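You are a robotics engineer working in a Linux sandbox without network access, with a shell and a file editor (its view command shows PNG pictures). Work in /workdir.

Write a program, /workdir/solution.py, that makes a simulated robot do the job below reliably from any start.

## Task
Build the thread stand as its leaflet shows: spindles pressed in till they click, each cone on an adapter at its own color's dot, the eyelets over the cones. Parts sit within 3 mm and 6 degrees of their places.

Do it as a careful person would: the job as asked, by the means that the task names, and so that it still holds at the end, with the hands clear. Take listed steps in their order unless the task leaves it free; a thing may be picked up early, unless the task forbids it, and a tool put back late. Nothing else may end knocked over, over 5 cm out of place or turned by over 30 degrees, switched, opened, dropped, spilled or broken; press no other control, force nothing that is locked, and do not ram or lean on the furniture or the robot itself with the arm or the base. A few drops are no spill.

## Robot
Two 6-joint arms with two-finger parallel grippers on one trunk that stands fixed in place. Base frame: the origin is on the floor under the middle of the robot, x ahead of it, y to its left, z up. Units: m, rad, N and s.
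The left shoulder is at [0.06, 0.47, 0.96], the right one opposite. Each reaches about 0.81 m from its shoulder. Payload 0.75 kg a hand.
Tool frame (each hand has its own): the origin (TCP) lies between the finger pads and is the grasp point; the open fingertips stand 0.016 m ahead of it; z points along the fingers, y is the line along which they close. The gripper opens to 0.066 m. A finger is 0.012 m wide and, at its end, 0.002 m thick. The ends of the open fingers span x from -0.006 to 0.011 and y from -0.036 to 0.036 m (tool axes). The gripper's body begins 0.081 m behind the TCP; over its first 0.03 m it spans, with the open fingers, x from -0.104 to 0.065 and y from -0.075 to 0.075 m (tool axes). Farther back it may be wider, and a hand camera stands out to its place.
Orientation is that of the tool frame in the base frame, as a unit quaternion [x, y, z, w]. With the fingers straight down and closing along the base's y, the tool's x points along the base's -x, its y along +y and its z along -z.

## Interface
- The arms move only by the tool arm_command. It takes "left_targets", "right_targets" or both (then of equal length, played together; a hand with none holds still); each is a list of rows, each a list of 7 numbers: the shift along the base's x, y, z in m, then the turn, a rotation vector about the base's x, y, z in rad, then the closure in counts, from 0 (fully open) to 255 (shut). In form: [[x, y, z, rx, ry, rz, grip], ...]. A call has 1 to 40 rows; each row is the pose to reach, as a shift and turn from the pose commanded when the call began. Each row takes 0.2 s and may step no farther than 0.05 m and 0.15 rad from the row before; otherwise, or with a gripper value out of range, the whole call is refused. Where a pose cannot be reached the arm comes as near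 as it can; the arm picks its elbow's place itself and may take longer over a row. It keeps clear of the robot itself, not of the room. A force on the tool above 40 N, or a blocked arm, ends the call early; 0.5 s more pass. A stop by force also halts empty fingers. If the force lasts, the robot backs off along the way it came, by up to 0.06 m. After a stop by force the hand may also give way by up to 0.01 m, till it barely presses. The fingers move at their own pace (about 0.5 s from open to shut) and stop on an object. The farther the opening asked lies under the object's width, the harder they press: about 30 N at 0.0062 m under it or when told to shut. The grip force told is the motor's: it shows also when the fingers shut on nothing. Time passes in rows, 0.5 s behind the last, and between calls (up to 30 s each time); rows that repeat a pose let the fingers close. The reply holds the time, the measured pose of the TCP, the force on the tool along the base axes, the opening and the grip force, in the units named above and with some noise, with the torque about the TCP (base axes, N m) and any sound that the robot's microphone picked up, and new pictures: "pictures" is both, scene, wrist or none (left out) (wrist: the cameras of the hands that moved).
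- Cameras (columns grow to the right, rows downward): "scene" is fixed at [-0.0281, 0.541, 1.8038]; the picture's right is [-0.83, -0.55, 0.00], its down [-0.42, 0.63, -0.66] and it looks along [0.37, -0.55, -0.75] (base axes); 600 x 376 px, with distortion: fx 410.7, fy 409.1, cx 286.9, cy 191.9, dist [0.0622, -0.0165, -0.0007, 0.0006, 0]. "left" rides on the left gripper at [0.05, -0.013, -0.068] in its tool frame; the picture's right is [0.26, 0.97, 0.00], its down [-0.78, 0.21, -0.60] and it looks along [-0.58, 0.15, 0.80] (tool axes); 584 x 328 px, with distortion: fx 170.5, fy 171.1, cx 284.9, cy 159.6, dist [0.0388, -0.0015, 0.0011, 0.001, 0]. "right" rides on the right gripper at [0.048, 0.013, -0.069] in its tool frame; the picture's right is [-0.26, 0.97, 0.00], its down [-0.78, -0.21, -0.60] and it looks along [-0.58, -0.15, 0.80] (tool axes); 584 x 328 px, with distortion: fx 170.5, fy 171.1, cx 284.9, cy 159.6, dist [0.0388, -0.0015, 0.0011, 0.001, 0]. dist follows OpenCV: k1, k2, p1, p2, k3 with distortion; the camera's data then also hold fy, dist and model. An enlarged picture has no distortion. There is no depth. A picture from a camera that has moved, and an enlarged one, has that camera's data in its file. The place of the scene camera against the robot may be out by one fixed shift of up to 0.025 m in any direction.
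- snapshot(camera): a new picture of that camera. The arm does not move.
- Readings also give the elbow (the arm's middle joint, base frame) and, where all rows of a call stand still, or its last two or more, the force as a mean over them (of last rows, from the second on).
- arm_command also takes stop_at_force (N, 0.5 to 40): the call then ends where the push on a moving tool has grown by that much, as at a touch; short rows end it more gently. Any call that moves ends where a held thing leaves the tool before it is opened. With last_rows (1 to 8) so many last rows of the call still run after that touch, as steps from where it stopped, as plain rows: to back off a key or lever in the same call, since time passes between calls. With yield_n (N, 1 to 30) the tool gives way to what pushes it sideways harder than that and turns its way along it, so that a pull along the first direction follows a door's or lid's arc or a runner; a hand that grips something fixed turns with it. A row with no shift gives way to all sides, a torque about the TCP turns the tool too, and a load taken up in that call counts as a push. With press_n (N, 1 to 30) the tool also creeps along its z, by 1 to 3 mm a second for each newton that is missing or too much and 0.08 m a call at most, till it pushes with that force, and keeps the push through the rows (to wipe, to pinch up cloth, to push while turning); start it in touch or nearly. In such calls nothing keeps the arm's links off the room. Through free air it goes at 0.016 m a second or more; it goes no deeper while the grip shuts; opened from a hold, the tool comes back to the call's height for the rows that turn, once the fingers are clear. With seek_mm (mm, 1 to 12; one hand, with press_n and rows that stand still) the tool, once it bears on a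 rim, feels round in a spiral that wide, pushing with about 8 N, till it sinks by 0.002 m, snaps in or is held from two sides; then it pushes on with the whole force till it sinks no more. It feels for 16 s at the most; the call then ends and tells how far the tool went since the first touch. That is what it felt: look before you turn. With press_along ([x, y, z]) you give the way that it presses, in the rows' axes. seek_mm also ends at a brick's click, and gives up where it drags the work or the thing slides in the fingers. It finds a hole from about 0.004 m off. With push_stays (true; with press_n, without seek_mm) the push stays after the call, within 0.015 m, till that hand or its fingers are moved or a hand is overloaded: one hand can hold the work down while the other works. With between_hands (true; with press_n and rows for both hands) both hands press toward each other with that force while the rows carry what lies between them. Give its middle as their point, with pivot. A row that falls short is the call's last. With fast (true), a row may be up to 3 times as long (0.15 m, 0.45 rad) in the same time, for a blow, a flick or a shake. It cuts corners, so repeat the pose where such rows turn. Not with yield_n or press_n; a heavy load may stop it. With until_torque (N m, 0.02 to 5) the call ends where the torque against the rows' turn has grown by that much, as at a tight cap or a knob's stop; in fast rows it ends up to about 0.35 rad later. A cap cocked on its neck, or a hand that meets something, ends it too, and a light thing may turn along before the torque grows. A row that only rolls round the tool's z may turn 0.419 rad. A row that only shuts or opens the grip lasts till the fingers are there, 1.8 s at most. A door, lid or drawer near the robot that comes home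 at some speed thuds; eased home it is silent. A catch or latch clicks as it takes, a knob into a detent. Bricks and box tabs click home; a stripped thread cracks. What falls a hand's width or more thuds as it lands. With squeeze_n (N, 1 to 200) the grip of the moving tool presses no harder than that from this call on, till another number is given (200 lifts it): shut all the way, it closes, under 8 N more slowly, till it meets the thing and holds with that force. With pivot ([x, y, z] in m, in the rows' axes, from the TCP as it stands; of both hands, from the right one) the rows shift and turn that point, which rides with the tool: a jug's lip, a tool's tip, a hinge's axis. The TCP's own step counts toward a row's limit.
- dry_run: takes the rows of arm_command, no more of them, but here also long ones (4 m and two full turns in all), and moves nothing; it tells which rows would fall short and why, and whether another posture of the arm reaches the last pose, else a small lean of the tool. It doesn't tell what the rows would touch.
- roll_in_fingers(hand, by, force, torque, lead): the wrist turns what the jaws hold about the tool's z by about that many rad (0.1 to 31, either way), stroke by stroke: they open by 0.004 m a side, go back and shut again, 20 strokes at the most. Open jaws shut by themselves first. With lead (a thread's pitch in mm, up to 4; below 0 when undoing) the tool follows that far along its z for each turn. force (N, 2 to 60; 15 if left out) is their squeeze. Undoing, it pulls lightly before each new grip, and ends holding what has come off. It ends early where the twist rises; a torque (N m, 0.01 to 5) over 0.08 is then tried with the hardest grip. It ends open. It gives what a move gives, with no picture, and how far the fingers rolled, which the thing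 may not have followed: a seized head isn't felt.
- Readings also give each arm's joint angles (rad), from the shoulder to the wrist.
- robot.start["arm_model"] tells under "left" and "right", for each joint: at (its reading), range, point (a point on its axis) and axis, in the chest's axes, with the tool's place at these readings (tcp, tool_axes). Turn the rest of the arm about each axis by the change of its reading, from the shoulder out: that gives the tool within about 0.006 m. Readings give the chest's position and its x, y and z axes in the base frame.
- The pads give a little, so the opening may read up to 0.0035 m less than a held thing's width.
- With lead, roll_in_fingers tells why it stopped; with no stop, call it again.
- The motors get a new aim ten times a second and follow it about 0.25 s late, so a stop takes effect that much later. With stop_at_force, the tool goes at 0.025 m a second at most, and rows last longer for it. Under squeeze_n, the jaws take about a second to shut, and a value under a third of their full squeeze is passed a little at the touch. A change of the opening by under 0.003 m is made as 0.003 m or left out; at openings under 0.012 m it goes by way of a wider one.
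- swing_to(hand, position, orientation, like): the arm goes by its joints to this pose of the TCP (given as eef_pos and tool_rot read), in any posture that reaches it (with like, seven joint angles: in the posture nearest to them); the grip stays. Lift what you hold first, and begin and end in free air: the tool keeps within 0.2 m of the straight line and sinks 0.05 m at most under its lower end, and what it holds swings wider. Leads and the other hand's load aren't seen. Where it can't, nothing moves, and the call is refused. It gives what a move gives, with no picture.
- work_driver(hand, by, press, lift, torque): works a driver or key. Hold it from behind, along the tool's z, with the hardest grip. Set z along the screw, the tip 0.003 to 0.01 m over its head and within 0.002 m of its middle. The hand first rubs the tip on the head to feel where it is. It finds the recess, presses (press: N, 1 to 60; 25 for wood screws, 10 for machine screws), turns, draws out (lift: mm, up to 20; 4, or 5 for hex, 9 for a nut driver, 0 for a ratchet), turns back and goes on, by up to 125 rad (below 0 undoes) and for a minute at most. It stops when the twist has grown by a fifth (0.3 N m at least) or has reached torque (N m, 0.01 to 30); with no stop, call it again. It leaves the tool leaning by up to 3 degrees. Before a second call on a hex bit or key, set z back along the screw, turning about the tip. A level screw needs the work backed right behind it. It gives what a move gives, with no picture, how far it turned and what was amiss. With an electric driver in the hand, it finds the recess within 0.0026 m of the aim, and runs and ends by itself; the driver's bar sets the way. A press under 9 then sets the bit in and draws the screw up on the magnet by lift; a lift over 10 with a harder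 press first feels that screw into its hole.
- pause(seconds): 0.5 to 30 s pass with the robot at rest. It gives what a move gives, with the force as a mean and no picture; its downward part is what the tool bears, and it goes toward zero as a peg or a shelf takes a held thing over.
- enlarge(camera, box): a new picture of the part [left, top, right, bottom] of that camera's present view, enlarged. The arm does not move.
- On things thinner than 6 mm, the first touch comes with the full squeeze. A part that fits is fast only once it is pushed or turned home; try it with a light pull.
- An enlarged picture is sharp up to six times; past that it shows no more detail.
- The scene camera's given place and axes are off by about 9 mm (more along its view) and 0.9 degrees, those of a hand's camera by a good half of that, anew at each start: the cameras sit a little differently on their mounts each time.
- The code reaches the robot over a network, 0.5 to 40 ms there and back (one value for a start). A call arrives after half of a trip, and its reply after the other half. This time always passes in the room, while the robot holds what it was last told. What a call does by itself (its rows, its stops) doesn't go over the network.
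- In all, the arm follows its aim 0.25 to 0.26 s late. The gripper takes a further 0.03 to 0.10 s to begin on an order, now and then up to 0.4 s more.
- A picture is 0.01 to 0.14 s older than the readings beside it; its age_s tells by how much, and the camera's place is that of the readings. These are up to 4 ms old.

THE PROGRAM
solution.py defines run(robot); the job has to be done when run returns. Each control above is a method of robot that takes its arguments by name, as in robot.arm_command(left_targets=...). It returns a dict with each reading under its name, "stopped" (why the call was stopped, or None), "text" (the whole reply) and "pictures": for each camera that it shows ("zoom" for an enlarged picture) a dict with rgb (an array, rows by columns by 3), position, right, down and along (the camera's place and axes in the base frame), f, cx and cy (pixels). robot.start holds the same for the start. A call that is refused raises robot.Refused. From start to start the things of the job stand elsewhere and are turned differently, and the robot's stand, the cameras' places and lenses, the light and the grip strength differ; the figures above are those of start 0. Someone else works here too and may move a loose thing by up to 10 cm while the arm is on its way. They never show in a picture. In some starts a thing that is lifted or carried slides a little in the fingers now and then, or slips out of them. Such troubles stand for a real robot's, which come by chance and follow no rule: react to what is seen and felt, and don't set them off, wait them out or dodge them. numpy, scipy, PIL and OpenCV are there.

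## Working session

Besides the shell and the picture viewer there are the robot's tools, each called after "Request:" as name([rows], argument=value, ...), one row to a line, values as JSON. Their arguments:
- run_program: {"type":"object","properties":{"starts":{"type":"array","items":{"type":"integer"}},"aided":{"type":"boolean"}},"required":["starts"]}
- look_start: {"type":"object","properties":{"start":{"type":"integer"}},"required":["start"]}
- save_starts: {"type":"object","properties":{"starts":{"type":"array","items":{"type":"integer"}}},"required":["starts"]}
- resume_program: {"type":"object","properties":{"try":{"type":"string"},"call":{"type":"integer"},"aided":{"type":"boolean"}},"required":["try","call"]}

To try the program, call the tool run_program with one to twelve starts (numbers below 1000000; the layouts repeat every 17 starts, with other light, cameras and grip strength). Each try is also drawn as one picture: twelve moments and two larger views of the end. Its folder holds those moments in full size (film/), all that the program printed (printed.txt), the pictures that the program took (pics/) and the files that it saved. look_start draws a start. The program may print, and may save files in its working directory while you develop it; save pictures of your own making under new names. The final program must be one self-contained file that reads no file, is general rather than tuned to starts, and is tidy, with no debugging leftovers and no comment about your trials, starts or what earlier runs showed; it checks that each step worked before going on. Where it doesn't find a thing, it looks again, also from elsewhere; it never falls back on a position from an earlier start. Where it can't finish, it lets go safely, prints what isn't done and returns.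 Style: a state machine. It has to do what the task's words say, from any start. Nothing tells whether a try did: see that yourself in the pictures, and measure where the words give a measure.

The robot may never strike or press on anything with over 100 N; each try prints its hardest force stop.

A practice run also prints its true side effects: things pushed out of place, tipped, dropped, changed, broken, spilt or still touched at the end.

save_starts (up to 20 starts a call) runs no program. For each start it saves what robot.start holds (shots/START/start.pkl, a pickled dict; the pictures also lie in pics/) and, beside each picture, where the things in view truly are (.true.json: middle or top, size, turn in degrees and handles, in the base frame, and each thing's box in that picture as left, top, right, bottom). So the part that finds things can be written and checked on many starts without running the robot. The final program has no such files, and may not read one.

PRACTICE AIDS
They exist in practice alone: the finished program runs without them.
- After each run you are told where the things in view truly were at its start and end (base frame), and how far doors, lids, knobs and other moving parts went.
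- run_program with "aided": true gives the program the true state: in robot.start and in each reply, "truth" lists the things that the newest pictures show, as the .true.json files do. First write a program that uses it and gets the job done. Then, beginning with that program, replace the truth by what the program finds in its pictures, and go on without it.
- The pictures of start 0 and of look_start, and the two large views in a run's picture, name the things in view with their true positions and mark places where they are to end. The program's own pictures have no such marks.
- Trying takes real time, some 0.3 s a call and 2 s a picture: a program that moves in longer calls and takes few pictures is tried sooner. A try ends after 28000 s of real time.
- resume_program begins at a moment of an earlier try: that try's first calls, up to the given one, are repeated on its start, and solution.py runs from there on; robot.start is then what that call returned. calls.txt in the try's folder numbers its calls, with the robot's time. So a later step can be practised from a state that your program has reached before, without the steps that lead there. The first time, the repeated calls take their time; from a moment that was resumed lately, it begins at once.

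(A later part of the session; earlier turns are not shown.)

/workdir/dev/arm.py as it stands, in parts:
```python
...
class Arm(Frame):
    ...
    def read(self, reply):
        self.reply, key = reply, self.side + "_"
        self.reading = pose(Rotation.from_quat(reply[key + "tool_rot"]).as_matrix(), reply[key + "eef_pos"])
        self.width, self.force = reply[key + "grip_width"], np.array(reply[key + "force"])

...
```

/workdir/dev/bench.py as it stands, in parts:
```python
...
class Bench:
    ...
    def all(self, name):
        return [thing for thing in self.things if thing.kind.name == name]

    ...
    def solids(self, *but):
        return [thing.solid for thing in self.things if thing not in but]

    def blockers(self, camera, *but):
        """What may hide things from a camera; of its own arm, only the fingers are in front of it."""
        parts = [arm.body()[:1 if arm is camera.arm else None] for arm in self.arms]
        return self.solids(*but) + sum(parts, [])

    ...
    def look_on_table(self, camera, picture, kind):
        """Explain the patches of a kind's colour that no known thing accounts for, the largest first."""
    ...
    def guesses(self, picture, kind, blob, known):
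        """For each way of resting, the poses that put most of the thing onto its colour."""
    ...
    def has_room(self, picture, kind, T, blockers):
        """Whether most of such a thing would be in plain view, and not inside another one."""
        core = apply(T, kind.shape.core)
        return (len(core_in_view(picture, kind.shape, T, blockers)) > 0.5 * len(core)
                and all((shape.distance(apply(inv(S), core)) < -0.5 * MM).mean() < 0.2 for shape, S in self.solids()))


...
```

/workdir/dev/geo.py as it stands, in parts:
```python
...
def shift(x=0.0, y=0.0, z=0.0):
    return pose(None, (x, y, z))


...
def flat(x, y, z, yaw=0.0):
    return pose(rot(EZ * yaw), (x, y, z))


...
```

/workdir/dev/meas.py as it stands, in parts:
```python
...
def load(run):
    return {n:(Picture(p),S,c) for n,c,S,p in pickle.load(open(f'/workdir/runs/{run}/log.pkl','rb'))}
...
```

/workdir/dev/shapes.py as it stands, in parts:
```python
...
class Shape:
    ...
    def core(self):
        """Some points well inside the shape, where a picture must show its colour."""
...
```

```bash
cd /workdir/dev; cat arm.py kinds.py bench.py s1.py dbg.py
```

```text
from belief import *

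# ---------------------------------------------------------------- arms

FRICTION_PLAY = np.array([8, 16, 9, 8, 6, 8]) * 1e-3
OFFSET_DOUBT = np.array([0.7, 1.0, 1.2, 2.0, 2.0, 2.0]) * DEG
OFFSET_DRIFT = np.array([0.15, 0.2, 0.25, 0.5, 0.5, 0.5]) * DEG
COUNTS_PER_M = 3876


class Arm(Frame):
    """The true tool frame of one arm: its readings, corrected by learnt joint offsets."""

    def __init__(self, belief, robot, side):
        self.robot, self.side, self.offset = robot, side, np.zeros(6)
        super().__init__(belief, np.eye(4), np.diag(OFFSET_DOUBT ** 2))
        self.read(robot.start)
        self.aim, self.sag, self.heading = self.joints, np.zeros(6), np.zeros(6)
        self.closure, self.load = 0, None
        self.camera = Camera(belief, robot, side, self)

    def read(self, reply):
        self.reply, key = reply, self.side + "_"
        self.reading = pose(Rotation.from_quat(reply[key + "tool_rot"]).as_matrix(), reply[key + "eef_pos"])
        self.width, self.force = reply[key + "grip_width"], np.array(reply[key + "force"])

    def nudge(self, d):
        self.offset = self.offset + d

    @property
    def joints(self):
        return joints_for(self.side, self.reading)

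    @property
    def posture(self):
        return self.joints + self.offset

    @property
    def pose(self):
        return tool_at(self.side, self.posture)

    def slope(self, point):
        J = np.zeros((6, len(self.belief.cov)))
        J[:, self.index] = jacobian(self.side, self.posture, point)
        return J

    def body(self, q=None):
        """The (shape, pose) pairs of hand and arm, as they are or at a posture."""
        points, _, tool = chain(self.side, self.posture if q is None else q)
        links = [(LINK, along(points[k + 1] - points[k], points[k])) for k in (1, 2)]
        return [(fingers(self.width), tool), (PALM[self.side], tool)] + links

    def command(self, rows, **options):
        before = self.joints
        rows = [[*map(float, row), self.closure] for row in rows]
        self.read(self.robot.arm_command(**{self.side + "_targets": rows}, pictures="none", **options))
        self.loosen(np.diag(OFFSET_DRIFT ** 2) * (np.abs(self.joints - before).sum() + 0.02) / 2)
        if self.reply["stopped"]:
            self.aim, self.heading = self.joints, np.zeros(6)
        return not self.reply["stopped"]

    def follow(self, postures, **options):
        """Go through closely spaced true postures, leading each joint by its sag and its friction."""
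        aims, last = [], self.posture
        for q in postures:
            self.heading = np.where(np.abs(q - last) > 0.0008, np.sign(q - last), self.heading)
            last = np.where(np.abs(q - last) > 0.0008, q, last)
            aims.append(q - self.offset + self.sag + self.heading * FRICTION_PLAY / 2)
        aims = spaced(self.side, [self.aim] + aims, 0.045, 0.14)
        for k in range(0, len(aims), 20):
            start, self.aim = tool_at(self.side, self.aim), aims[k:k + 20][-1]
            if not self.command([gap(tool_at(self.side, q), start) for q in aims[k:k + 20]], **options):
                return False
        if not options:
            self.sag = (self.aim - self.joints - self.heading * FRICTION_PLAY / 2).clip(-0.1, 0.1)
        return True

    def glide(self, T, step=0.012, **options):
        """Take the true tool to T in a straight line."""
        return self.follow(line_of_postures(self.side, self.pose, T, step), **options)

    def reach(self, T, tolerance=0.8 * MM, tries=3):
        """Glide to T, and make up for what the joints fall short by."""
        for _ in range(tries):
            if not self.glide(T):
                return False
            miss = gap(T, self.pose)
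            if np.linalg.norm(miss[:3]) < tolerance and np.linalg.norm(miss[3:]) < 10 * tolerance:
                break
        return True

    def open_to(self, width):
        self.closure = int(np.clip((OPEN - width) * COUNTS_PER_M, 0, 255))
        self.command(np.zeros((2, 6)))


def spaced(side, postures, shift_step, turn_step):
    """The postures after the first, with as many between them as keep the tool's steps within bounds."""
    out = []
    for a, b in zip(postures, postures[1:]):
        for n in range(1, 200):
            qs = np.linspace(a, b, n + 1)
            tools = [tool_at(side, q) for q in qs]
            steps = np.array([gap(T, S) for T, S in zip(tools[1:], tools)]).reshape(-1, 2, 3)
            if (np.linalg.norm(steps, axis=2) < (shift_step, turn_step)).all():
                break
        out += list(qs[1:])
    return out


def line_of_postures(side, start, end, step):
    d = gap(end, start)
    n = int(max(np.linalg.norm(d[:3]), np.linalg.norm(d[3:]) * 0.2) / step) + 1
    return joints_for(side, np.array([moved(start, d * k / n) for k in range(1, n + 1)]))
from belief import *
from dataclasses import dataclass

# ---------------------------------------------------------------- the things on the table


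@dataclass(frozen=True, eq=False)
class Kind:
    """A sort of thing: how it looks, how many there are, and at what tilts (degrees) it may rest."""
    name: str
    shape: Shape
    paint: str
    count: int = 1
    tilts: tuple = (0,)
    round: bool = True
    least_share: float = 0.45
    least_cover: float = 0.45

    def matches(self, found):
        return found.share > self.least_share and found.cover > self.least_cover and found.support > 8

    def resting(self, tilt):
        """Its pose when it rests on the table at that tilt, at the room's origin."""
        R = rot(EY * tilt * DEG)
        lowest = (self.shape.vertices @ R[2]).min() if tilt else 0.0
        return pose(R, (0, 0, TABLE - lowest))

    def doubt(self, T, sideways):
        """Covariance of its pose where it has been sighted, resting on whatever it rests on."""
        if T[2, 2] > np.cos(3 * DEG):
            return spread((sideways, sideways, 0.3 * MM), (0.1 * DEG, 0.1 * DEG, 0 if self.round else 4 * DEG))
        corners = self.shape.vertices @ T[:3, :3].T
        across = unit(np.cross(EZ, T[:3, 2]) + 1e-9 * EY)
        return spread((sideways, sideways, 1.2 * MM), (0, 5 * DEG, 5 * DEG),
                      np.c_[np.cross(across, EZ), across, EZ], corners[corners[:, 2].argmin()])


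class Thing(Frame):
    def __init__(self, belief, kind, T, cov, parent=None):
        super().__init__(belief, T, cov, parent)
        self.kind, self.quality = kind, 0.0

    @property
    def solid(self):
        return self.kind.shape, self.pose

    @property
    def middle(self):
        return apply(self.pose, self.kind.shape.ball[0])

    @property
    def corners(self):
        return apply(self.pose, self.kind.shape.vertices)


COLOURS = ("red", "yellow", "green", "blue")
KINDS = {kind.name: kind for kind in (
    Kind("leaflet", LEAFLET, "white", round=False, least_share=0.3, least_cover=0.35),
    Kind("base", BASE, "beige", round=False),
    Kind("rack", RACK, "wood", round=False, least_share=0.3),
    Kind("vase", VASE, "mint", least_share=0.3),
    Kind("dish", DISH, "white", least_share=0.35),
    *(Kind(colour + " cone", CONE, colour, tilts=(0, 96), least_share=0.4, least_cover=0.35) for colour in COLOURS),
    Kind("spool", SPOOL, "red tan"),
    Kind("bar", BAR, "grey", tilts=(0, 180), round=False, least_share=0.4),
    Kind("spindle", SPINDLE, "white", 4, (102, 70, 37, 55, 86, 116)),
    Kind("adapter", ADAPTER, "grey", 4, (0, 95, 180)),
    Kind("mast", MAST, "steel", tilts=(90,), round=False, least_share=0.3, least_cover=0.3),
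    Kind("thimble", THIMBLE, "steel", least_share=0.3, least_cover=0.35))}
from arm import *
from kinds import *

# ---------------------------------------------------------------- keeping track of the table

LARGE = ("leaflet", "base", "rack", "vase", "dish")


class Bench:
    """The robot's arms and cameras, and all that they have found on the table."""

    def __init__(self, robot):
        self.belief, self.things = Belief(), []
        self.arms = [Arm(self.belief, robot, side) for side in ("left", "right")]
        self.overview = Camera(self.belief, robot, "scene")
        self.front, self.wall = 0.2, -0.8

    def all(self, name):
        return [thing for thing in self.things if thing.kind.name == name]

    def one(self, name):
        return next(iter(self.all(name)), None)

    def solids(self, *but):
        return [thing.solid for thing in self.things if thing not in but]

    def blockers(self, camera, *but):
        """What may hide things from a camera; of its own arm, only the fingers are in front of it."""
        parts = [arm.body()[:1 if arm is camera.arm else None] for arm in self.arms]
        return self.solids(*but) + sum(parts, [])

    def calibrate_hand(self, arm):
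        """Learn where the hand's camera sits from how it sees the open fingers."""
        tips = Thing(self.belief, Kind("fingers", fingers(arm.width), "black", least_cover=0.2), np.eye(4),
                     spread(0, 0), arm)
        ends = tips.corners[tips.kind.shape.vertices[:, 2] > 0]
        near = np.r_[ends, ends - arm.pose[:3, 2] * 0.025]
        return all([arm.camera.measure(arm.camera.take(points), tips, []) for points in (None, near)])

    def find_table(self, picture):
        """Where the table's front edge and the wall at its right end are."""
        picture.pose = self.overview.pose
        mask = cv2.morphologyEx((picture.likeness("table") > 0.5).astype(np.uint8), cv2.MORPH_OPEN, np.ones((3, 3)))
        x, y, _ = picture.on_level(np.c_[columns, rows], TABLE).T
        near = (x > 0.15) & (x < 0.65) & (y > -0.95) & (y < 0.4)
        if near.sum() > 200:
            self.front, self.wall = np.percentile(x[near], 1), np.percentile(y[near], 0.5)

    def in_view(self, camera, picture, thing):
        """The share of a thing that the picture should show."""
        shown = core_in_view(picture, *thing.solid, self.blockers(camera, thing))
        return len(shown) / len(thing.kind.shape.core)

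    def measure(self, camera, picture, thing):
        found = camera.measure(picture, thing, self.blockers(camera, thing))
        if found:
            thing.quality = max(thing.quality, found.share * found.cover)
        return found

    def study(self, camera, picture, names=tuple(KINDS)):
        """Measure the known things in a picture, forget the loose ones that are gone, and add new ones."""
        kinds = [KINDS[name] for name in names]
        for thing in sum((self.all(name) for name in names), []):
            shown = self.in_view(camera, picture, thing)
            if shown > 0.35 and not self.measure(camera, picture, thing) and shown > 0.85 and not thing.parent:
                self.things.remove(thing)
        for kind in kinds:
            self.look_in_rack(camera, picture, kind)
        for kind in kinds:
            if kind.count > 1 or not self.all(kind.name):
                self.look_on_table(camera, picture, kind)
            loose = sorted((thing for thing in self.all(kind.name) if not thing.parent), key=lambda t: t.quality)
            for thing in loose[:max(0, len(self.all(kind.name)) - kind.count)]:
                self.things.remove(thing)

    def enter(self, camera, picture, kind, T):
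        """Add a thing that has just been sighted, tied to the camera that saw it."""
        thing = Thing(self.belief, kind, T, kind.doubt(T, 0.04))
        found = camera.measure(picture, thing, self.blockers(camera), sighted=True)
        if found:
            thing.quality = found.share * found.cover
            self.things.append(thing)

    def look_in_rack(self, camera, picture, kind):
        for rack in self.all("rack"):
            for place in {"mast": [RACK_SLOT], "spindle": RACK_HOLES}.get(kind.name, []):
                T, blockers = rack.pose @ shift(*place), self.blockers(camera)
                if self.has_room(picture, kind, T, blockers):
                    found = fit(picture, kind.shape, kind.paint, T, spread((2 * MM, 2 * MM, 0), 0.7 * DEG), blockers, 1)
                    if kind.matches(found):
                        self.enter(camera, picture, kind, found.pose)

    def look_on_table(self, camera, picture, kind):
        """Explain the patches of a kind's colour that no known thing accounts for, the largest first."""
        known, spent = self.accounted_for(camera, picture), picture.before(self.front)
        for _ in range(2 * kind.count + 2):
            blob = self.largest_blob(picture, kind, ~(known | spent))
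            if blob is None:
                return
            found = self.explain(camera, picture, kind, blob, known)
            if found:
                self.enter(camera, picture, kind, found.pose)
                known |= grown(picture.silhouette(kind.shape, found.pose), 2)
            else:
                spent |= blob

    def accounted_for(self, camera, picture):
        known = np.zeros((picture.height, picture.width), bool)
        for thing in self.things:
            own = picture.silhouette(*thing.solid)
            if thing.kind.name in ("base", "rack"):
                own &= picture.likeness("white") < np.maximum(picture.likeness(thing.kind.paint), 0.5)
            known |= own
        for solid in self.blockers(camera, *self.things):
            known |= picture.silhouette(*solid)
        return grown(known, 2)

    def largest_blob(self, picture, kind, free):
        """The largest patch of the kind's colour that could be a good part of such a thing."""
        seeds = ((picture.likeness(kind.paint) > 0.5) & free).astype(np.uint8)
        _, labels, stats, middles = cv2.connectedComponentsWithStats(seeds)
        for k in 1 + np.argsort(-stats[1:, cv2.CC_STAT_AREA])[:12]:
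            x, y, _ = picture.on_level(middles[k], TABLE + kind.shape.ball[0][2])[0]
            if x < (0.95 if kind.name in LARGE else 0.75) and self.wall - 0.03 < y < 0.6:
                whole = picture.silhouette(kind.shape, shift(x, y) @ kind.resting(kind.tilts[0])).sum()
                if stats[k, cv2.CC_STAT_AREA] > max(0.2 * whole, 25):
                    return labels == k
        return None

    def explain(self, camera, picture, kind, blob, known):
        """The best fit of a resting thing of this kind to a patch of its colour, if any will do."""
        blockers, fits = self.blockers(camera), []
        for T in self.guesses(picture, kind, blob, known):
            if self.has_room(picture, kind, T, blockers) and spill(picture, kind, T, known) < 0.45:
                doubt = kind.doubt(T, 0.002 + 0.06 * kind.shape.ball[1])
                found = fit(picture, kind.shape, kind.paint, T, doubt, blockers, 2)
                beside = spill(picture, kind, found.pose, known)
                if kind.matches(found) and beside < 0.25 and self.has_room(picture, kind, found.pose, blockers):
                    fits.append((merit(found) * (1 - beside) ** 2, len(fits), found))
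        return max(fits)[2] if fits else None

    def guesses(self, picture, kind, blob, known):
        """For each way of resting, the poses that put most of the thing onto its colour."""
        rng = np.random.default_rng(0)
        pixels = np.argwhere(blob)[:, ::-1]
        hope = cv2.GaussianBlur(np.where(known, 0.4, picture.likeness(kind.paint)).astype(np.float32), (0, 0), 1.5)
        hope[[0, -1]] = hope[:, [0, -1]] = 0.3
        guesses = []
        for tilt in kind.tilts:
            rest, turns = kind.resting(tilt), bool(tilt % 180) or not kind.round
            core, n = apply(rest, kind.shape.core[::2]), 6000 if turns else 600
            rays, yaws = picture.rays(rng.choice(pixels, n)), rng.uniform(-np.pi, np.pi, n) * turns
            points = core @ turn(0, 1, -yaws)
            pinned = points[np.arange(n), rng.integers(len(core), size=n)]
            offsets = picture.eye + rays * ((pinned[:, 2] - picture.eye[2]) / rays[:, 2])[:, None] - pinned
            scores = sample(hope, picture.project(points + offsets[:, None])).mean(1) * (offsets[:, 0] > self.front)
            tries, headings = np.c_[offsets[:, :2], yaws, scores], np.c_[np.cos(yaws), np.sin(yaws)]
            for x, y, yaw, score in distinct(tries, headings, scores, 0.7, 2):
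                guesses.append((score, flat(x, y, 0, yaw) @ rest))
                if not kind.round:
                    guesses.append((score, flat(x, y, 0, yaw + np.pi) @ rest))
        least = max(0.8 * max(score for score, _ in guesses), kind.least_cover)
        return [T for score, T in guesses if score > least]

    def has_room(self, picture, kind, T, blockers):
        """Whether most of such a thing would be in plain view, and not inside another one."""
        core = apply(T, kind.shape.core)
        return (len(core_in_view(picture, kind.shape, T, blockers)) > 0.5 * len(core)
                and all((shape.distance(apply(inv(S), core)) < -0.5 * MM).mean() < 0.2 for shape, S in self.solids()))


def spill(picture, kind, T, known):
    """How much of the thing's own colour lies round it; a true sighting stands out from its surroundings."""
    own = picture.silhouette(kind.shape, T)
    ring = grown(own, 6) & ~grown(own, 2)
    return (picture.likeness(kind.paint) * ~known)[ring].sum() / max(ring.sum(), 1)
import os; os.environ['OMP_NUM_THREADS']=os.environ['OPENBLAS_NUM_THREADS']='1'
from dbg import *
from bench import *
import sys,time
cv2.setNumThreads(1)
np.set_printoptions(precision=2,suppress=True,linewidth=200)
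class Fake:
    def __init__(s,D): s.start=D['start']
NAMES={'thread stand base':'base','cone adapter':'adapter','flat mast':'mast','thread guide bar':'bar','cone spindle':'spindle','spindle rack':'rack','flower vase':'vase','thread stand leaflet':'leaflet','pin dish':'dish','spool of red thread':'spool','thimble':'thimble'}
def compare(b,truth):
    tr=[(NAMES.get(t['name'],t['name'].replace(' thread','')),t) for t in truth]; tr=[t for t in tr if t[0] in KINDS]
    ref=[t for n,t in tr if n=='base'][0]; base=b.one('base')
    off=np.array(ref['centre'][:2])-base.middle[:2] if base else 0
    out=[];used=set();worst=0
    for n,t in tr:
        c=[(np.linalg.norm(x.middle[:2]+off-t['centre'][:2]),i,x) for i,x in enumerate(b.things) if x.kind.name==n]
        if not c or min(c)[0]>.025: out.append('MISS '+n+str(t['centre'][:2])); continue
        d,i,x=min(c); used.add(i); tilt=angle(x.pose[:3,2],EZ)/DEG
        if abs(tilt-t['tilt'])>6: out.append(f"TILT {n} {tilt:.0f}/{t['tilt']}")
        if not x.kind.round and abs(wrap(yaw_of(x.pose)-(t['yaw']+90)*DEG))>4*DEG: out.append(f"YAW {n} {yaw_of(x.pose)/DEG:.0f}/{t['yaw']+90}")
        worst=max(worst,d)
    for i,x in enumerate(b.things):
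        if i not in used and (sum(n==x.kind.name for n,_ in tr)>=x.kind.count): out.append(f'FALSE {x.kind.name} {x.middle[:2]} q{x.quality:.2f}')
    for n,k in KINDS.items():
        if len(b.all(n))<k.count and not any(o.startswith('MISS '+n) for o in out): out.append('short '+n)
    return f'off {np.round(off*1e3)} worst {worst*1e3:.0f} '+'; '.join(out)
def show(b,cam,p):
    p.pose=cam.pose; im=None
    for t in b.things: im=draw(p,[t.solid],blockers=b.blockers(cam,t),im=im)
    return im if im is not None else p.rgb[...,::-1].copy()
def one(L,verbose=False):
    D=pickle.load(open(f'../data/{L}.pkl','rb')); b=Bench(Fake(D)); t0=time.time()
    grid=np.array([(x,y,TABLE+.02) for x in np.arange(.3,.65,.03) for y in np.arange(-.68,.4,.03)])
    for a in b.arms:
        sg=1 if a.side=='left' else -1
        C=[np.array([w*sg,-.62,1.75,0,1.85,0]) for w in ((.3,.6,.9) if sg>0 else (0,-.3,-.6,-.9,-1.2))]
        a.reading=tool_at(a.side,C[int(np.argmin([hidden_by(a.body(q),b.overview.pose[:3,3],grid).sum() for q in C]))])
    c=b.overview; p=c.develop(D['log'][4][3]); b.find_table(p); b.study(c,p,LARGE); ims=[label(show(b,c,p),f'L{L}')]
    for i in (11,8,5,14,17):
        t=time.time(); p=c.develop(D['log'][i][3]); b.study(c,p); ims.append(label(show(b,c,p),f'{i} {time.time()-t:.1f}'))
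    print(L,f'{time.time()-t0:.0f}s front {b.front:.3f} wall {b.wall:.3f}',compare(b,D['truth']),flush=True)
    if verbose: print([(t.kind.name,round(t.quality,2)) for t in b.things])
    return ims
if __name__=='__main__':
    from multiprocessing import Pool
    Ls=[int(a) for a in sys.argv[1:]] or range(17)
    with Pool(2) as P: R=P.starmap(one,[(L,len(Ls)<4) for L in Ls],1)
    if len(Ls)<=4: sheet(sum(R,[]),3 if len(Ls)<3 else 6,scale=1 if len(Ls)<3 else .55)
from vis import *
import pickle
def draw(pic,items,k=1,blockers=(),im=None,col=(255,0,255)):
    if im is None: im=cv2.resize(pic.rgb[...,::-1],None,fx=k,fy=k,interpolation=cv2.INTER_CUBIC)
    for shape,T in items:
        for u in outline(pic,shape,T,blockers).pixels:
            cv2.circle(im,(int(((u[0]+.5)*k-.5)*16),int(((u[1]+.5)*k-.5)*16)),12,col,-1,cv2.LINE_AA,4)
    return im
def sheet(ims,cols=3,out='/workdir/v/a.png',scale=1):
    H=max(i.shape[0] for i in ims);W=max(i.shape[1] for i in ims)
    c=[np.pad(i,((0,H-i.shape[0]),(0,W-i.shape[1]),(0,0))) for i in ims]
    while len(c)%cols:c.append(np.zeros((H,W,3),np.uint8))
    m=np.vstack([np.hstack(c[k:k+cols]) for k in range(0,len(c),cols)])
    if scale!=1:m=cv2.resize(m,None,fx=scale,fy=scale,interpolation=cv2.INTER_AREA)
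    cv2.imwrite(out,m)
def label(im,t):
    cv2.putText(im,t,(4,14),0,.45,(0,0,0),3); cv2.putText(im,t,(4,14),0,.45,(0,255,255),1); return im
def mmdeg(d): return np.round(np.asarray(d)*[1e3,1e3,1e3,57.3,57.3,57.3],1)
```

```bash
cd /workdir; ls start0/pics shots/0 shots/0/pics runs | head -70; cat solution.py; cat dev/xl.py; python - <<'E'
import pickle
D=pickle.load(open('data/0.pkl','rb'))
for t in D['truth']: print(t)
E
```

```text
runs:
002_start1
003_start7
004_start7
005_start7
006_start7
007_start12
007_start7
008_start7
009_start0
010_start100
010_start101
011_start102
011_start103
011_start104
011_start105
011_start106
011_start107
011_start108
011_start109
012_start102
012_start104
012_start108
012_start110
012_start111
012_start112
012_start113
012_start114
012_start115
012_start116
012_start117

shots/0:
pics
start.pkl

shots/0/pics:
000_left.json
000_left.png
000_left.true.json
000_right.json
000_right.png
000_right.true.json
000_scene.json
000_scene.png
000_scene.true.json

start0/pics:
000_left.json
000_left.png
000_right.json
000_right.png
000_scene.json
000_scene.png
import sys; sys.path.insert(0,'/workdir/dev')
from arm import *
from dbg import *
from xl import ori
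import time
np.set_printoptions(precision=2,suppress=True,linewidth=200)
class Thing(Frame):
    def __init__(s,b,shape,T,cov,parent=None):
        super().__init__(b,T,cov,parent); s.shape=shape
class Rec:
    def __init__(s,r): s.r=r; s.start=r.start; s.log=[]; s.truth={}; s.tag=''
    def note(s,rep):
        for t in rep.get('truth',[]): s.truth[(t['name'],tuple(t['centre']))]=t
        return rep
    def arm_command(s,**k): return s.r.arm_command(**k)
    def snapshot(s,camera):
        r=s.note(s.r.snapshot(camera=camera)); s.log.append((s.tag,camera,None,r['pictures'][camera])); return r
    def enlarge(s,camera,box):
        r=s.note(s.r.enlarge(camera=camera,box=box)); s.log.append((s.tag,camera,box,r['pictures']['zoom'])); return r
def run(robot):
    robot=Rec(robot)
    B=Belief(); R=Arm(B,robot,'right'); L=Arm(B,robot,'left'); SC=Camera(B,robot,'scene')
    def trav(a,q):
        if q.shape!=(6,): q=joints_for(a.side,q)
        assert np.isfinite(strain(q)),q
        a.follow(spaced(a.side,[a.posture,q],.035,.11))
    grid=np.array([(x,y,TABLE+.02) for x in np.arange(.3,.65,.03) for y in np.arange(-.68,.4,.03)])
    for a in (L,R):
        robot.tag='fing'
        a.camera.take(); a.camera.take(apply(a.pose,[(0,.04,.02),(0,-.04,.02),(.02,.04,-.015),(.02,-.04,-.015),(-.02,0,0)]))
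        sg=1 if a is L else -1
        C=[np.array([w*sg,-.62,1.75,0,1.85,0]) for w in ((.3,.6,.9) if a is L else (0,-.3,-.6,-.9,-1.2))]
        n=[hidden_by(a.body(q),SC.pose[:3,3],grid).sum() for q in C]
        trav(a,C[int(np.argmin(n))]); a.park=a.posture
    robot.tag='park'
    SC.take()
    for y in (-.56,-.36,-.16,.04,.24):
        SC.take(np.array([(x,y+d,TABLE) for x in (.3,.66) for d in (-.1,.1)]))
        for x in (.39,.57): SC.take(np.array([(x+e,y+d,TABLE+h) for e in (-.1,.1) for d in (-.11,.11) for h in (0,.04)]))
    T=list(robot.truth.values())
    b=np.array([t for t in T if t['name']=='thread stand base'][0]['centre']); r=np.array([t for t in T if t['name']=='flat mast'][0]['centre'])+[0,.118,0]
    def view(a,tag,P,az,tilt,d):
        robot.tag=tag
        for tilt in range(tilt,40,4):
            Rm=ori(az,tilt); ray=Rm@unit([-.36,0,.93]); T=pose(Rm,np.r_[P[:2],TABLE]-ray*d-Rm@np.array([.048,0,-.069])); T[2,3]=max(T[2,3],1.11)
            if np.isfinite(strain(joints_for(a.side,T))): break
        trav(a,T)
        a.camera.take()
        for dy in (-.09,0,.09): a.camera.take(np.array([(P[0]+e,P[1]+dy+d,TABLE) for e in (-.08,.08) for d in (-.1,.1)]))
    view(R,'base',b,15,0,.28); view(R,'front',b-[.1,0,0],0,-10,.28); view(R,'cones',np.array([.5,-.47]),0,-5,.30); trav(R,R.park)
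    view(L,'rack',r+[0,.06,0],0,-10,.3); view(L,'rack2',r+[.03,-.05,0],-40,0,.3)
    pickle.dump(dict(log=robot.log,truth=list(robot.truth.values()),start=robot.start),open('log.pkl','wb'))
"""exploration helpers"""
import numpy as np, cv2, pickle, os, time
from scipy.spatial.transform import Rotation as Ro
D0=np.diag([-1.,1,-1])
def ori(az,tilt,roll=0):
    return (Ro.from_euler('z',az,degrees=True)*Ro.from_euler('y',-tilt,degrees=True)).as_matrix()@D0@Ro.from_euler('z',roll,degrees=True).as_matrix()
class X:
    def __init__(s,robot):
        s.r=robot; s.S=dict(robot.start); s.log=[]; s.g={'left':0,'right':0}
    def pose(s,h): return np.array(s.S[h+'_eef_pos']),Ro.from_quat(s.S[h+'_tool_rot']).as_matrix()
    def go(s,h,p,R=None,g=None,verbose=False,step=.04,**kw):
        p0,R0=s.pose(h)
        if R is None:R=R0
        if g is not None: s.g[h]=g
        d=np.array(p)-p0; w=Ro.from_matrix(R@R0.T).as_rotvec()
        n=int(max(np.linalg.norm(d)/step,np.linalg.norm(w)/.12,1))+1
        rows=[list(d*(i+1)/n)+list(w*(i+1)/n)+[s.g[h]] for i in range(n)]
        r=s.r.arm_command(**{h+'_targets':rows},**kw)
        s.S.update(r)
        p1,R1=s.pose(h)
        print('go',h,n,'err',np.round((p1-p)*1000,1),np.round(np.degrees(Ro.from_matrix(R1@R.T).as_rotvec()),2),r['stopped'],'F',r[h+'_force'],'w',r[h+'_grip_width'],'q',r[h+'_joint angles'])
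        if verbose: print(r['text'])
        return r
    def keep(s,name,cam,p):
        s.log.append((name,cam,{k:v for k,v in s.S.items() if k!='pictures'},p))
        cv2.imwrite(name+'.png',p['rgb'][...,::-1])
    def z(s,name,cam,box):
        p=s.r.enlarge(camera=cam, box=[int(b) for b in box])['pictures']['zoom']; s.keep(name,cam,p); return p
    def snap(s,name,cam):
        r=s.r.snapshot(camera=cam); p=r['pictures'][cam]; s.keep(name,cam,p); return p
    def zat(s,name,cam,P,w,pic=None):
        p=pic or s.r.snapshot(camera=cam)['pictures'][cam]
        d=np.array(P)-p['position']; zc=d@p['along']
        u=p['cx']+p['f']*(d@p['right'])/zc; v=p['cy']+p['f']*(d@p['down'])/zc
        H,W=p['rgb'].shape[:2]; h=w*H/W
        u=np.clip(u,w/2,W-w/2); v=np.clip(v,h/2,H-h/2)
        return s.z(name,cam,[u-w/2,v-h/2,u+w/2,v+h/2])
    def save(s): pickle.dump(s.log,open('log.pkl','wb'))
{'name': 'thread stand base', 'centre': [0.54, -0.229, 0.928], 'size': [0.264, 0.1, 0.038], 'yaw': -80.0, 'tilt': 0, 'foot_top_z': [0.909, 0.947]}
{'name': 'cone adapter', 'centre': [0.544, -0.033, 0.922], 'size': [0.025, 0.025, 0.026], 'yaw': -39.0, 'tilt': 0, 'foot_top_z': [0.909, 0.935]}
{'name': 'red thread cone', 'centre': [0.484, -0.613, 0.95], 'size': [0.046, 0.046, 0.082], 'yaw': 161.0, 'tilt': 0, 'foot_top_z': [0.909, 0.991]}
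{'name': 'cone adapter', 'centre': [0.424, -0.166, 0.922], 'size': [0.025, 0.025, 0.026], 'yaw': 99.0, 'tilt': 0, 'foot_top_z': [0.909, 0.935]}
{'name': 'yellow thread cone', 'centre': [0.495, -0.42, 0.95], 'size': [0.046, 0.046, 0.082], 'yaw': -93.0, 'tilt': 0, 'foot_top_z': [0.909, 0.991]}
{'name': 'cone adapter', 'centre': [0.429, -0.25, 0.922], 'size': [0.025, 0.025, 0.026], 'yaw': 44.0, 'tilt': 0, 'foot_top_z': [0.909, 0.935]}
{'name': 'green thread cone', 'centre': [0.424, -0.451, 0.95], 'size': [0.046, 0.046, 0.082], 'yaw': 1.0, 'tilt': 0, 'foot_top_z': [0.909, 0.991]}
{'name': 'cone adapter', 'centre': [0.395, -0.323, 0.922], 'size': [0.025, 0.025, 0.026], 'yaw': -99.0, 'tilt': 0, 'foot_top_z': [0.909, 0.935]}
{'name': 'blue thread cone', 'centre': [0.491, -0.503, 0.95], 'size': [0.046, 0.046, 0.082], 'yaw': -83.0, 'tilt': 0, 'foot_top_z': [0.909, 0.991]}
{'name': 'flat mast', 'centre': [0.414, -0.01, 0.994], 'size': [0.024, 0.008, 0.158], 'yaw': -104.0, 'tilt': 0, 'foot_top_z': [0.915, 1.073]}
{'name': 'thread guide bar', 'centre': [0.594, -0.57, 0.917], 'size': [0.21, 0.063, 0.016], 'yaw': -92.0, 'tilt': 0, 'foot_top_z': [0.909, 0.925]}
{'name': 'cone spindle', 'centre': [0.481, 0.269, 0.922], 'size': [0.036, 0.036, 0.075], 'yaw': 104.0, 'tilt': 102, 'foot_top_z': [0.889, 0.954]}
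{'name': 'cone spindle', 'centre': [0.511, 0.154, 0.922], 'size': [0.036, 0.036, 0.075], 'yaw': -130.0, 'tilt': 102, 'foot_top_z': [0.893, 0.95]}
{'name': 'cone spindle', 'centre': [0.441, 0.099, 0.963], 'size': [0.036, 0.036, 0.075], 'yaw': -104.0, 'tilt': 0, 'foot_top_z': [0.926, 1.001]}
{'name': 'cone spindle', 'centre': [0.427, 0.042, 0.963], 'size': [0.036, 0.036, 0.075], 'yaw': -104.0, 'tilt': 0, 'foot_top_z': [0.926, 1.001]}
{'name': 'red thread drawer', 'centre': [0.767, 0.543, 1.086], 'handles': [[0.671, 0.543, 1.084]], 'moves': 'slides', 'axis': [-1.0, 0.0, 0.0], 'now': 0.0, 'shut_open': [0.0, 0.135]}
{'name': 'flower vase', 'centre': [0.7, -0.52, 1.009], 'size': [0.112, 0.107, 0.201], 'yaw': 90.0, 'tilt': 0, 'foot_top_z': [0.909, 1.11]}
{'name': 'thread stand leaflet', 'centre': [0.732, -0.228, 1.042], 'size': [0.42, 0.193, 0.265], 'yaw': -87.0, 'tilt': 0, 'foot_top_z': [0.909, 1.174]}
{'name': 'spindle rack', 'centre': [0.442, 0.104, 0.923], 'size': [0.29, 0.048, 0.028], 'yaw': -104.0, 'tilt': 0, 'foot_top_z': [0.909, 0.937]}
```

View /workdir/start0/pics/000_scene.png

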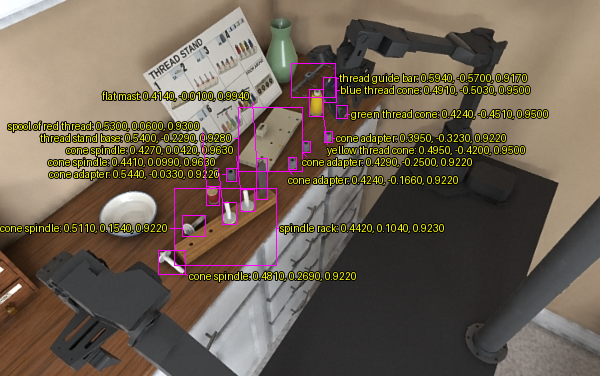

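```bash
cd /workdir/dev; python - <<'E'
import re
s=open('bench.py').read()
s=s.replace('''        for kind in kinds:
            if kind.count > 1 or not self.all(kind.name):
                self.look_on_table(camera, picture, kind)
''','''        for kind in kinds:
            if sum(thing.quality > SURE for thing in self.all(kind.name)) < kind.count:
                self.look_on_table(camera, picture, kind)
''')
s=s.replace('LARGE = ("leaflet", "base", "rack", "vase", "dish")','LARGE = ("leaflet", "base", "rack", "vase", "dish")\nSURE = 0.55')
s=s.replace('''                T, blockers = rack.pose @ shift(*place), self.blockers(camera)
                if self.has_room(picture, kind, T, blockers):
''','''                T, blockers = rack.pose @ shift(*place), self.blockers(camera)
                if self.has_room(picture, kind, T, blockers, rack):
''')
s=s.replace("def has_room(self, picture, kind, T, blockers):","def has_room(self, picture, kind, T, blockers, *but):").replace("for shape, S in self.solids()))","for shape, S in self.solids(*but)))")
s=s.replace('''                    guesses.append((score, flat(x, y, 0, yaw + np.pi) @ rest))''','''                    middle = core.mean(0) * (1, 1, 0)
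                    guesses.append((score, flat(x, y, 0, yaw) @ flat(*2 * middle, np.pi) @ rest))''')
open('bench.py','w').write(s)
E
timeout 550 python s1.py
```

```text
1 15s front 0.353 wall -0.653 off [5. 6.] worst 6 TILT spindle 78/102; MISS leaflet[0.731, -0.108]; MISS thimble[0.59, 0.03]; FALSE thimble [ 0.54 -0.39] q0.22
0 19s front 0.342 wall -0.670 off [  5. -10.] worst 3 MISS red cone[0.484, -0.613]; MISS yellow cone[0.495, -0.42]; MISS mast[0.414, -0.01]; MISS spindle[0.481, 0.269]; MISS spindle[0.511, 0.154]; MISS vase[0.7, -0.52]; MISS leaflet[0.732, -0.228]; YAW rack 166/-14.0; FALSE vase [ 0.72 -0.57] q0.27; FALSE spindle [0.42 0.05] q0.88; FALSE spindle [0.44 0.11] q0.88
2 16s front 0.349 wall -0.643 off [ -7. -25.] worst 3 MISS leaflet[0.743, -0.158]
3 16s front 0.296 wall -0.615 off [-3. -1.] worst 2 MISS spindle[0.43, 0.013]; MISS leaflet[0.69, -0.157]
4 15s front 0.374 wall -0.692 off [-9.  1.] worst 4 MISS mast[0.506, 0.063]; MISS rack[0.491, 0.18]; MISS leaflet[0.74, -0.171]; MISS thimble[0.59, 0.03]; FALSE rack [0.5  0.23] q0.70; FALSE mast [0.54 0.05] q0.42
5 14s front 0.395 wall -0.683 off [ 2. 16.] worst 11 MISS mast[0.51, 0.058]; MISS bar[0.637, -0.445]; YAW rack -169/11.0; MISS leaflet[0.784, -0.186]; MISS thimble[0.64, 0.03]; FALSE thimble [ 0.56 -0.02] q0.41; FALSE bar [ 0.68 -0.45] q0.47; FALSE mast [0.74 0.  ] q0.24
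7 13s front 0.354 wall -0.678 off [-16.  19.] worst 9 MISS bar[0.586, -0.445]; TILT spindle 42/102; MISS thimble[0.59, 0.03]; FALSE bar [ 0.65 -0.46] q0.43; FALSE thimble [0.46 0.07] q0.40
6 19s front 0.281 wall -0.749 off [ 3. -6.] worst 5 MISS red cone[0.379, -0.547]; MISS yellow cone[0.45, -0.513]; MISS blue cone[0.378, -0.644]; MISS leaflet[0.694, -0.29]
9 12s front 0.403 wall -0.603 off [-3.  1.] worst 7 MISS mast[0.496, 0.01]; MISS spindle[0.421, 0.294]; MISS spindle[0.489, 0.064]; YAW rack -172/8.0; FALSE mast [ 0.71 -0.34] q0.34; FALSE spindle [0.49 0.12] q0.75; FALSE spindle [0.48 0.18] q0.76; short leaflet
8 17s front 0.286 wall -0.673 off [ 8. -0.] worst 3 MISS spindle[0.432, -0.078]; MISS leaflet[0.694, -0.24]; FALSE leaflet [ 0.55 -0.21] q0.25
10 14s front 0.320 wall -0.766 off [-23.  -9.] worst 7 MISS spindle[0.35, 0.183]; MISS leaflet[0.688, -0.284]; FALSE spindle [ 0.55 -0.45] q0.55
11 18s front 0.352 wall -0.650 off [-5. 28.] worst 2 MISS spindle[0.465, 0.36]; MISS spindle[0.513, 0.203]; MISS thimble[0.59, 0.03]; MISS leaflet[0.744, -0.19]; MISS vase[0.7, -0.47]; FALSE vase [ 0.73 -0.53] q0.41; FALSE thimble [0.51 0.1 ] q0.60
12 15s front 0.418 wall -0.740 off [-16. -11.] worst 6 MISS leaflet[0.784, -0.213]
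13 17s front 0.364 wall -0.712 off [-7. 21.] worst 2 MISS red cone[0.486, -0.619]; MISS blue cone[0.428, -0.547]; MISS thimble[0.59, -0.02]; FALSE thimble [ 0.46 -0.67] q0.33; short leaflet
14 16s front 0.289 wall -0.662 off [-8.  4.] worst 3 MISS blue cone[0.436, -0.598]; MISS spindle[0.438, 0.045]; MISS leaflet[0.691, -0.229]; MISS thimble[0.54, -0.02]; MISS vase[0.65, -0.52]; FALSE vase [ 0.69 -0.55] q0.34; FALSE leaflet [ 0.52 -0.02] q0.22; FALSE thimble [ 0.48 -0.66] q0.42; short spool
15 17s front 0.315 wall -0.632 off [-5. -8.] worst 6 MISS thimble[0.54, 0.03]; MISS leaflet[0.688, -0.184]
16 14s front 0.319 wall -0.705 off 0.0 worst 25 MISS base[0.512, -0.216]; MISS adapter[0.36, -0.062]; MISS red cone[0.357, -0.533]; MISS adapter[0.42, -0.224]; MISS yellow cone[0.444, -0.402]; MISS adapter[0.336, -0.155]; MISS green cone[0.365, -0.448]; MISS adapter[0.355, -0.288]; MISS blue cone[0.461, -0.5]; MISS mast[0.417, 0.023]; MISS bar[0.542, -0.519]; MISS spindle[0.401, 0.192]; MISS spindle[0.407, 0.135]; MISS spindle[0.339, -0.015]; MISS rack[0.406, 0.141]; MISS leaflet[0.694, -0.24]; MISS thimble[0.54, -0.02]; MISS vase[0.65, -0.52]; FALSE leaflet [ 0.74 -0.27] q0.33; FALSE rack [0.43 0.15] q0.36; FALSE vase [ 0.68 -0.53] q0.57; FALSE spindle [ 0.36 -0.02] q0.81; FALSE adapter [ 0.39 -0.07] q0.83; FALSE adapter [ 0.36 -0.16] q0.71; FALSE adapter [ 0.38 -0.29] q0.71; FALSE adapter [ 0.45 -0.23] q0.75; FALSE mast [ 0.64 -0.11] q0.48; FALSE red cone [ 0.38 -0.54] q0.48; FALSE yellow cone [ 0.47 -0.41] q0.52; FALSE green cone [ 0.39 -0.46] q0.51; FALSE blue cone [ 0.49 -0.51] q0.83; FALSE spindle [ 0.58 -0.45] q0.42; FALSE bar [ 0.57 -0.52] q0.46
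```

```bash
cd /workdir/dev; timeout 550 python s1.py 0 16 | cut -c1-900
```

```text
16 14s front 0.319 wall -0.705 off 0.0 worst 25 MISS base[0.512, -0.216]; MISS adapter[0.36, -0.062]; MISS red cone[0.357, -0.533]; MISS adapter[0.42, -0.224]; MISS yellow cone[0.444, -0.402]; MISS adapter[0.336, -0.155]; MISS green cone[0.365, -0.448]; MISS adapter[0.355, -0.288]; MISS blue cone[0.461, -0.5]; MISS mast[0.417, 0.023]; MISS bar[0.542, -0.519]; MISS spindle[0.401, 0.192]; MISS spindle[0.407, 0.135]; MISS spindle[0.339, -0.015]; MISS rack[0.406, 0.141]; MISS leaflet[0.694, -0.24]; MISS thimble[0.54, -0.02]; MISS vase[0.65, -0.52]; FALSE leaflet [ 0.74 -0.27] q0.33; FALSE rack [0.43 0.15] q0.36; FALSE vase [ 0.68 -0.53] q0.57; FALSE spindle [ 0.36 -0.02] q0.81; FALSE adapter [ 0.39 -0.07] q0.83; FALSE adapter [ 0.36 -0.16] q0.71; FALSE adapter [ 0.38 -0.29] q0.71; FALSE adapter [ 0.45 -0.23] q0.75; FALSE mast [ 0.64 -0.11] q0.48; FALSE red cone [ 0.38 -0.54] q0.48; FALSE yel
0 17s front 0.342 wall -0.670 off [  5. -10.] worst 3 MISS red cone[0.484, -0.613]; MISS yellow cone[0.495, -0.42]; MISS mast[0.414, -0.01]; MISS spindle[0.481, 0.269]; MISS spindle[0.511, 0.154]; MISS vase[0.7, -0.52]; MISS leaflet[0.732, -0.228]; YAW rack 166/-14.0; FALSE vase [ 0.72 -0.57] q0.27; FALSE spindle [0.42 0.05] q0.88; FALSE spindle [0.44 0.11] q0.88
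[('leaflet', np.float64(0.33)), ('rack', np.float64(0.36)), ('vase', np.float64(0.57)), ('dish', np.float64(0.61)), ('spool', np.float64(0.46)), ('spindle', np.float64(0.81)), ('adapter', np.float64(0.83)), ('adapter', np.float64(0.71)), ('adapter', np.float64(0.71)), ('adapter', np.float64(0.75)), ('mast', np.float64(0.48)), ('red cone', np.float64(0.48)), ('yellow cone', np.float64(0.52)), ('green cone', np.float64(0.51)), ('blue cone', np.float64(0.83)), ('spindle', np.float64(0.42)), ('bar', np.float64(0.46)), ('spindle', np.float64(0.79))]
[('base', np.float64(0.61)), ('rack', np.float64(0.57)), ('vase', np.float64(0.27)), ('spindle', np.float64(0.89)), ('spool', np.float64(0.54)), ('adapter', np.float64(0.82)), ('adapter', np.float64(0.69)), ('adapter', np.float64(0.71)), ('adapter', np.float64(0.7)), ('bar', np.float64(0.72)), ('green cone', np.float64(0.64)), ('blue cone', np.float64(0.56)), ('thimble', np.float64(0.4)), ('spindle', np.float64(0.91)), ('dish', np.float64(0.37)), ('spindle', np.float64(0.88)), ('spindle', np.float64(0.88))]
```

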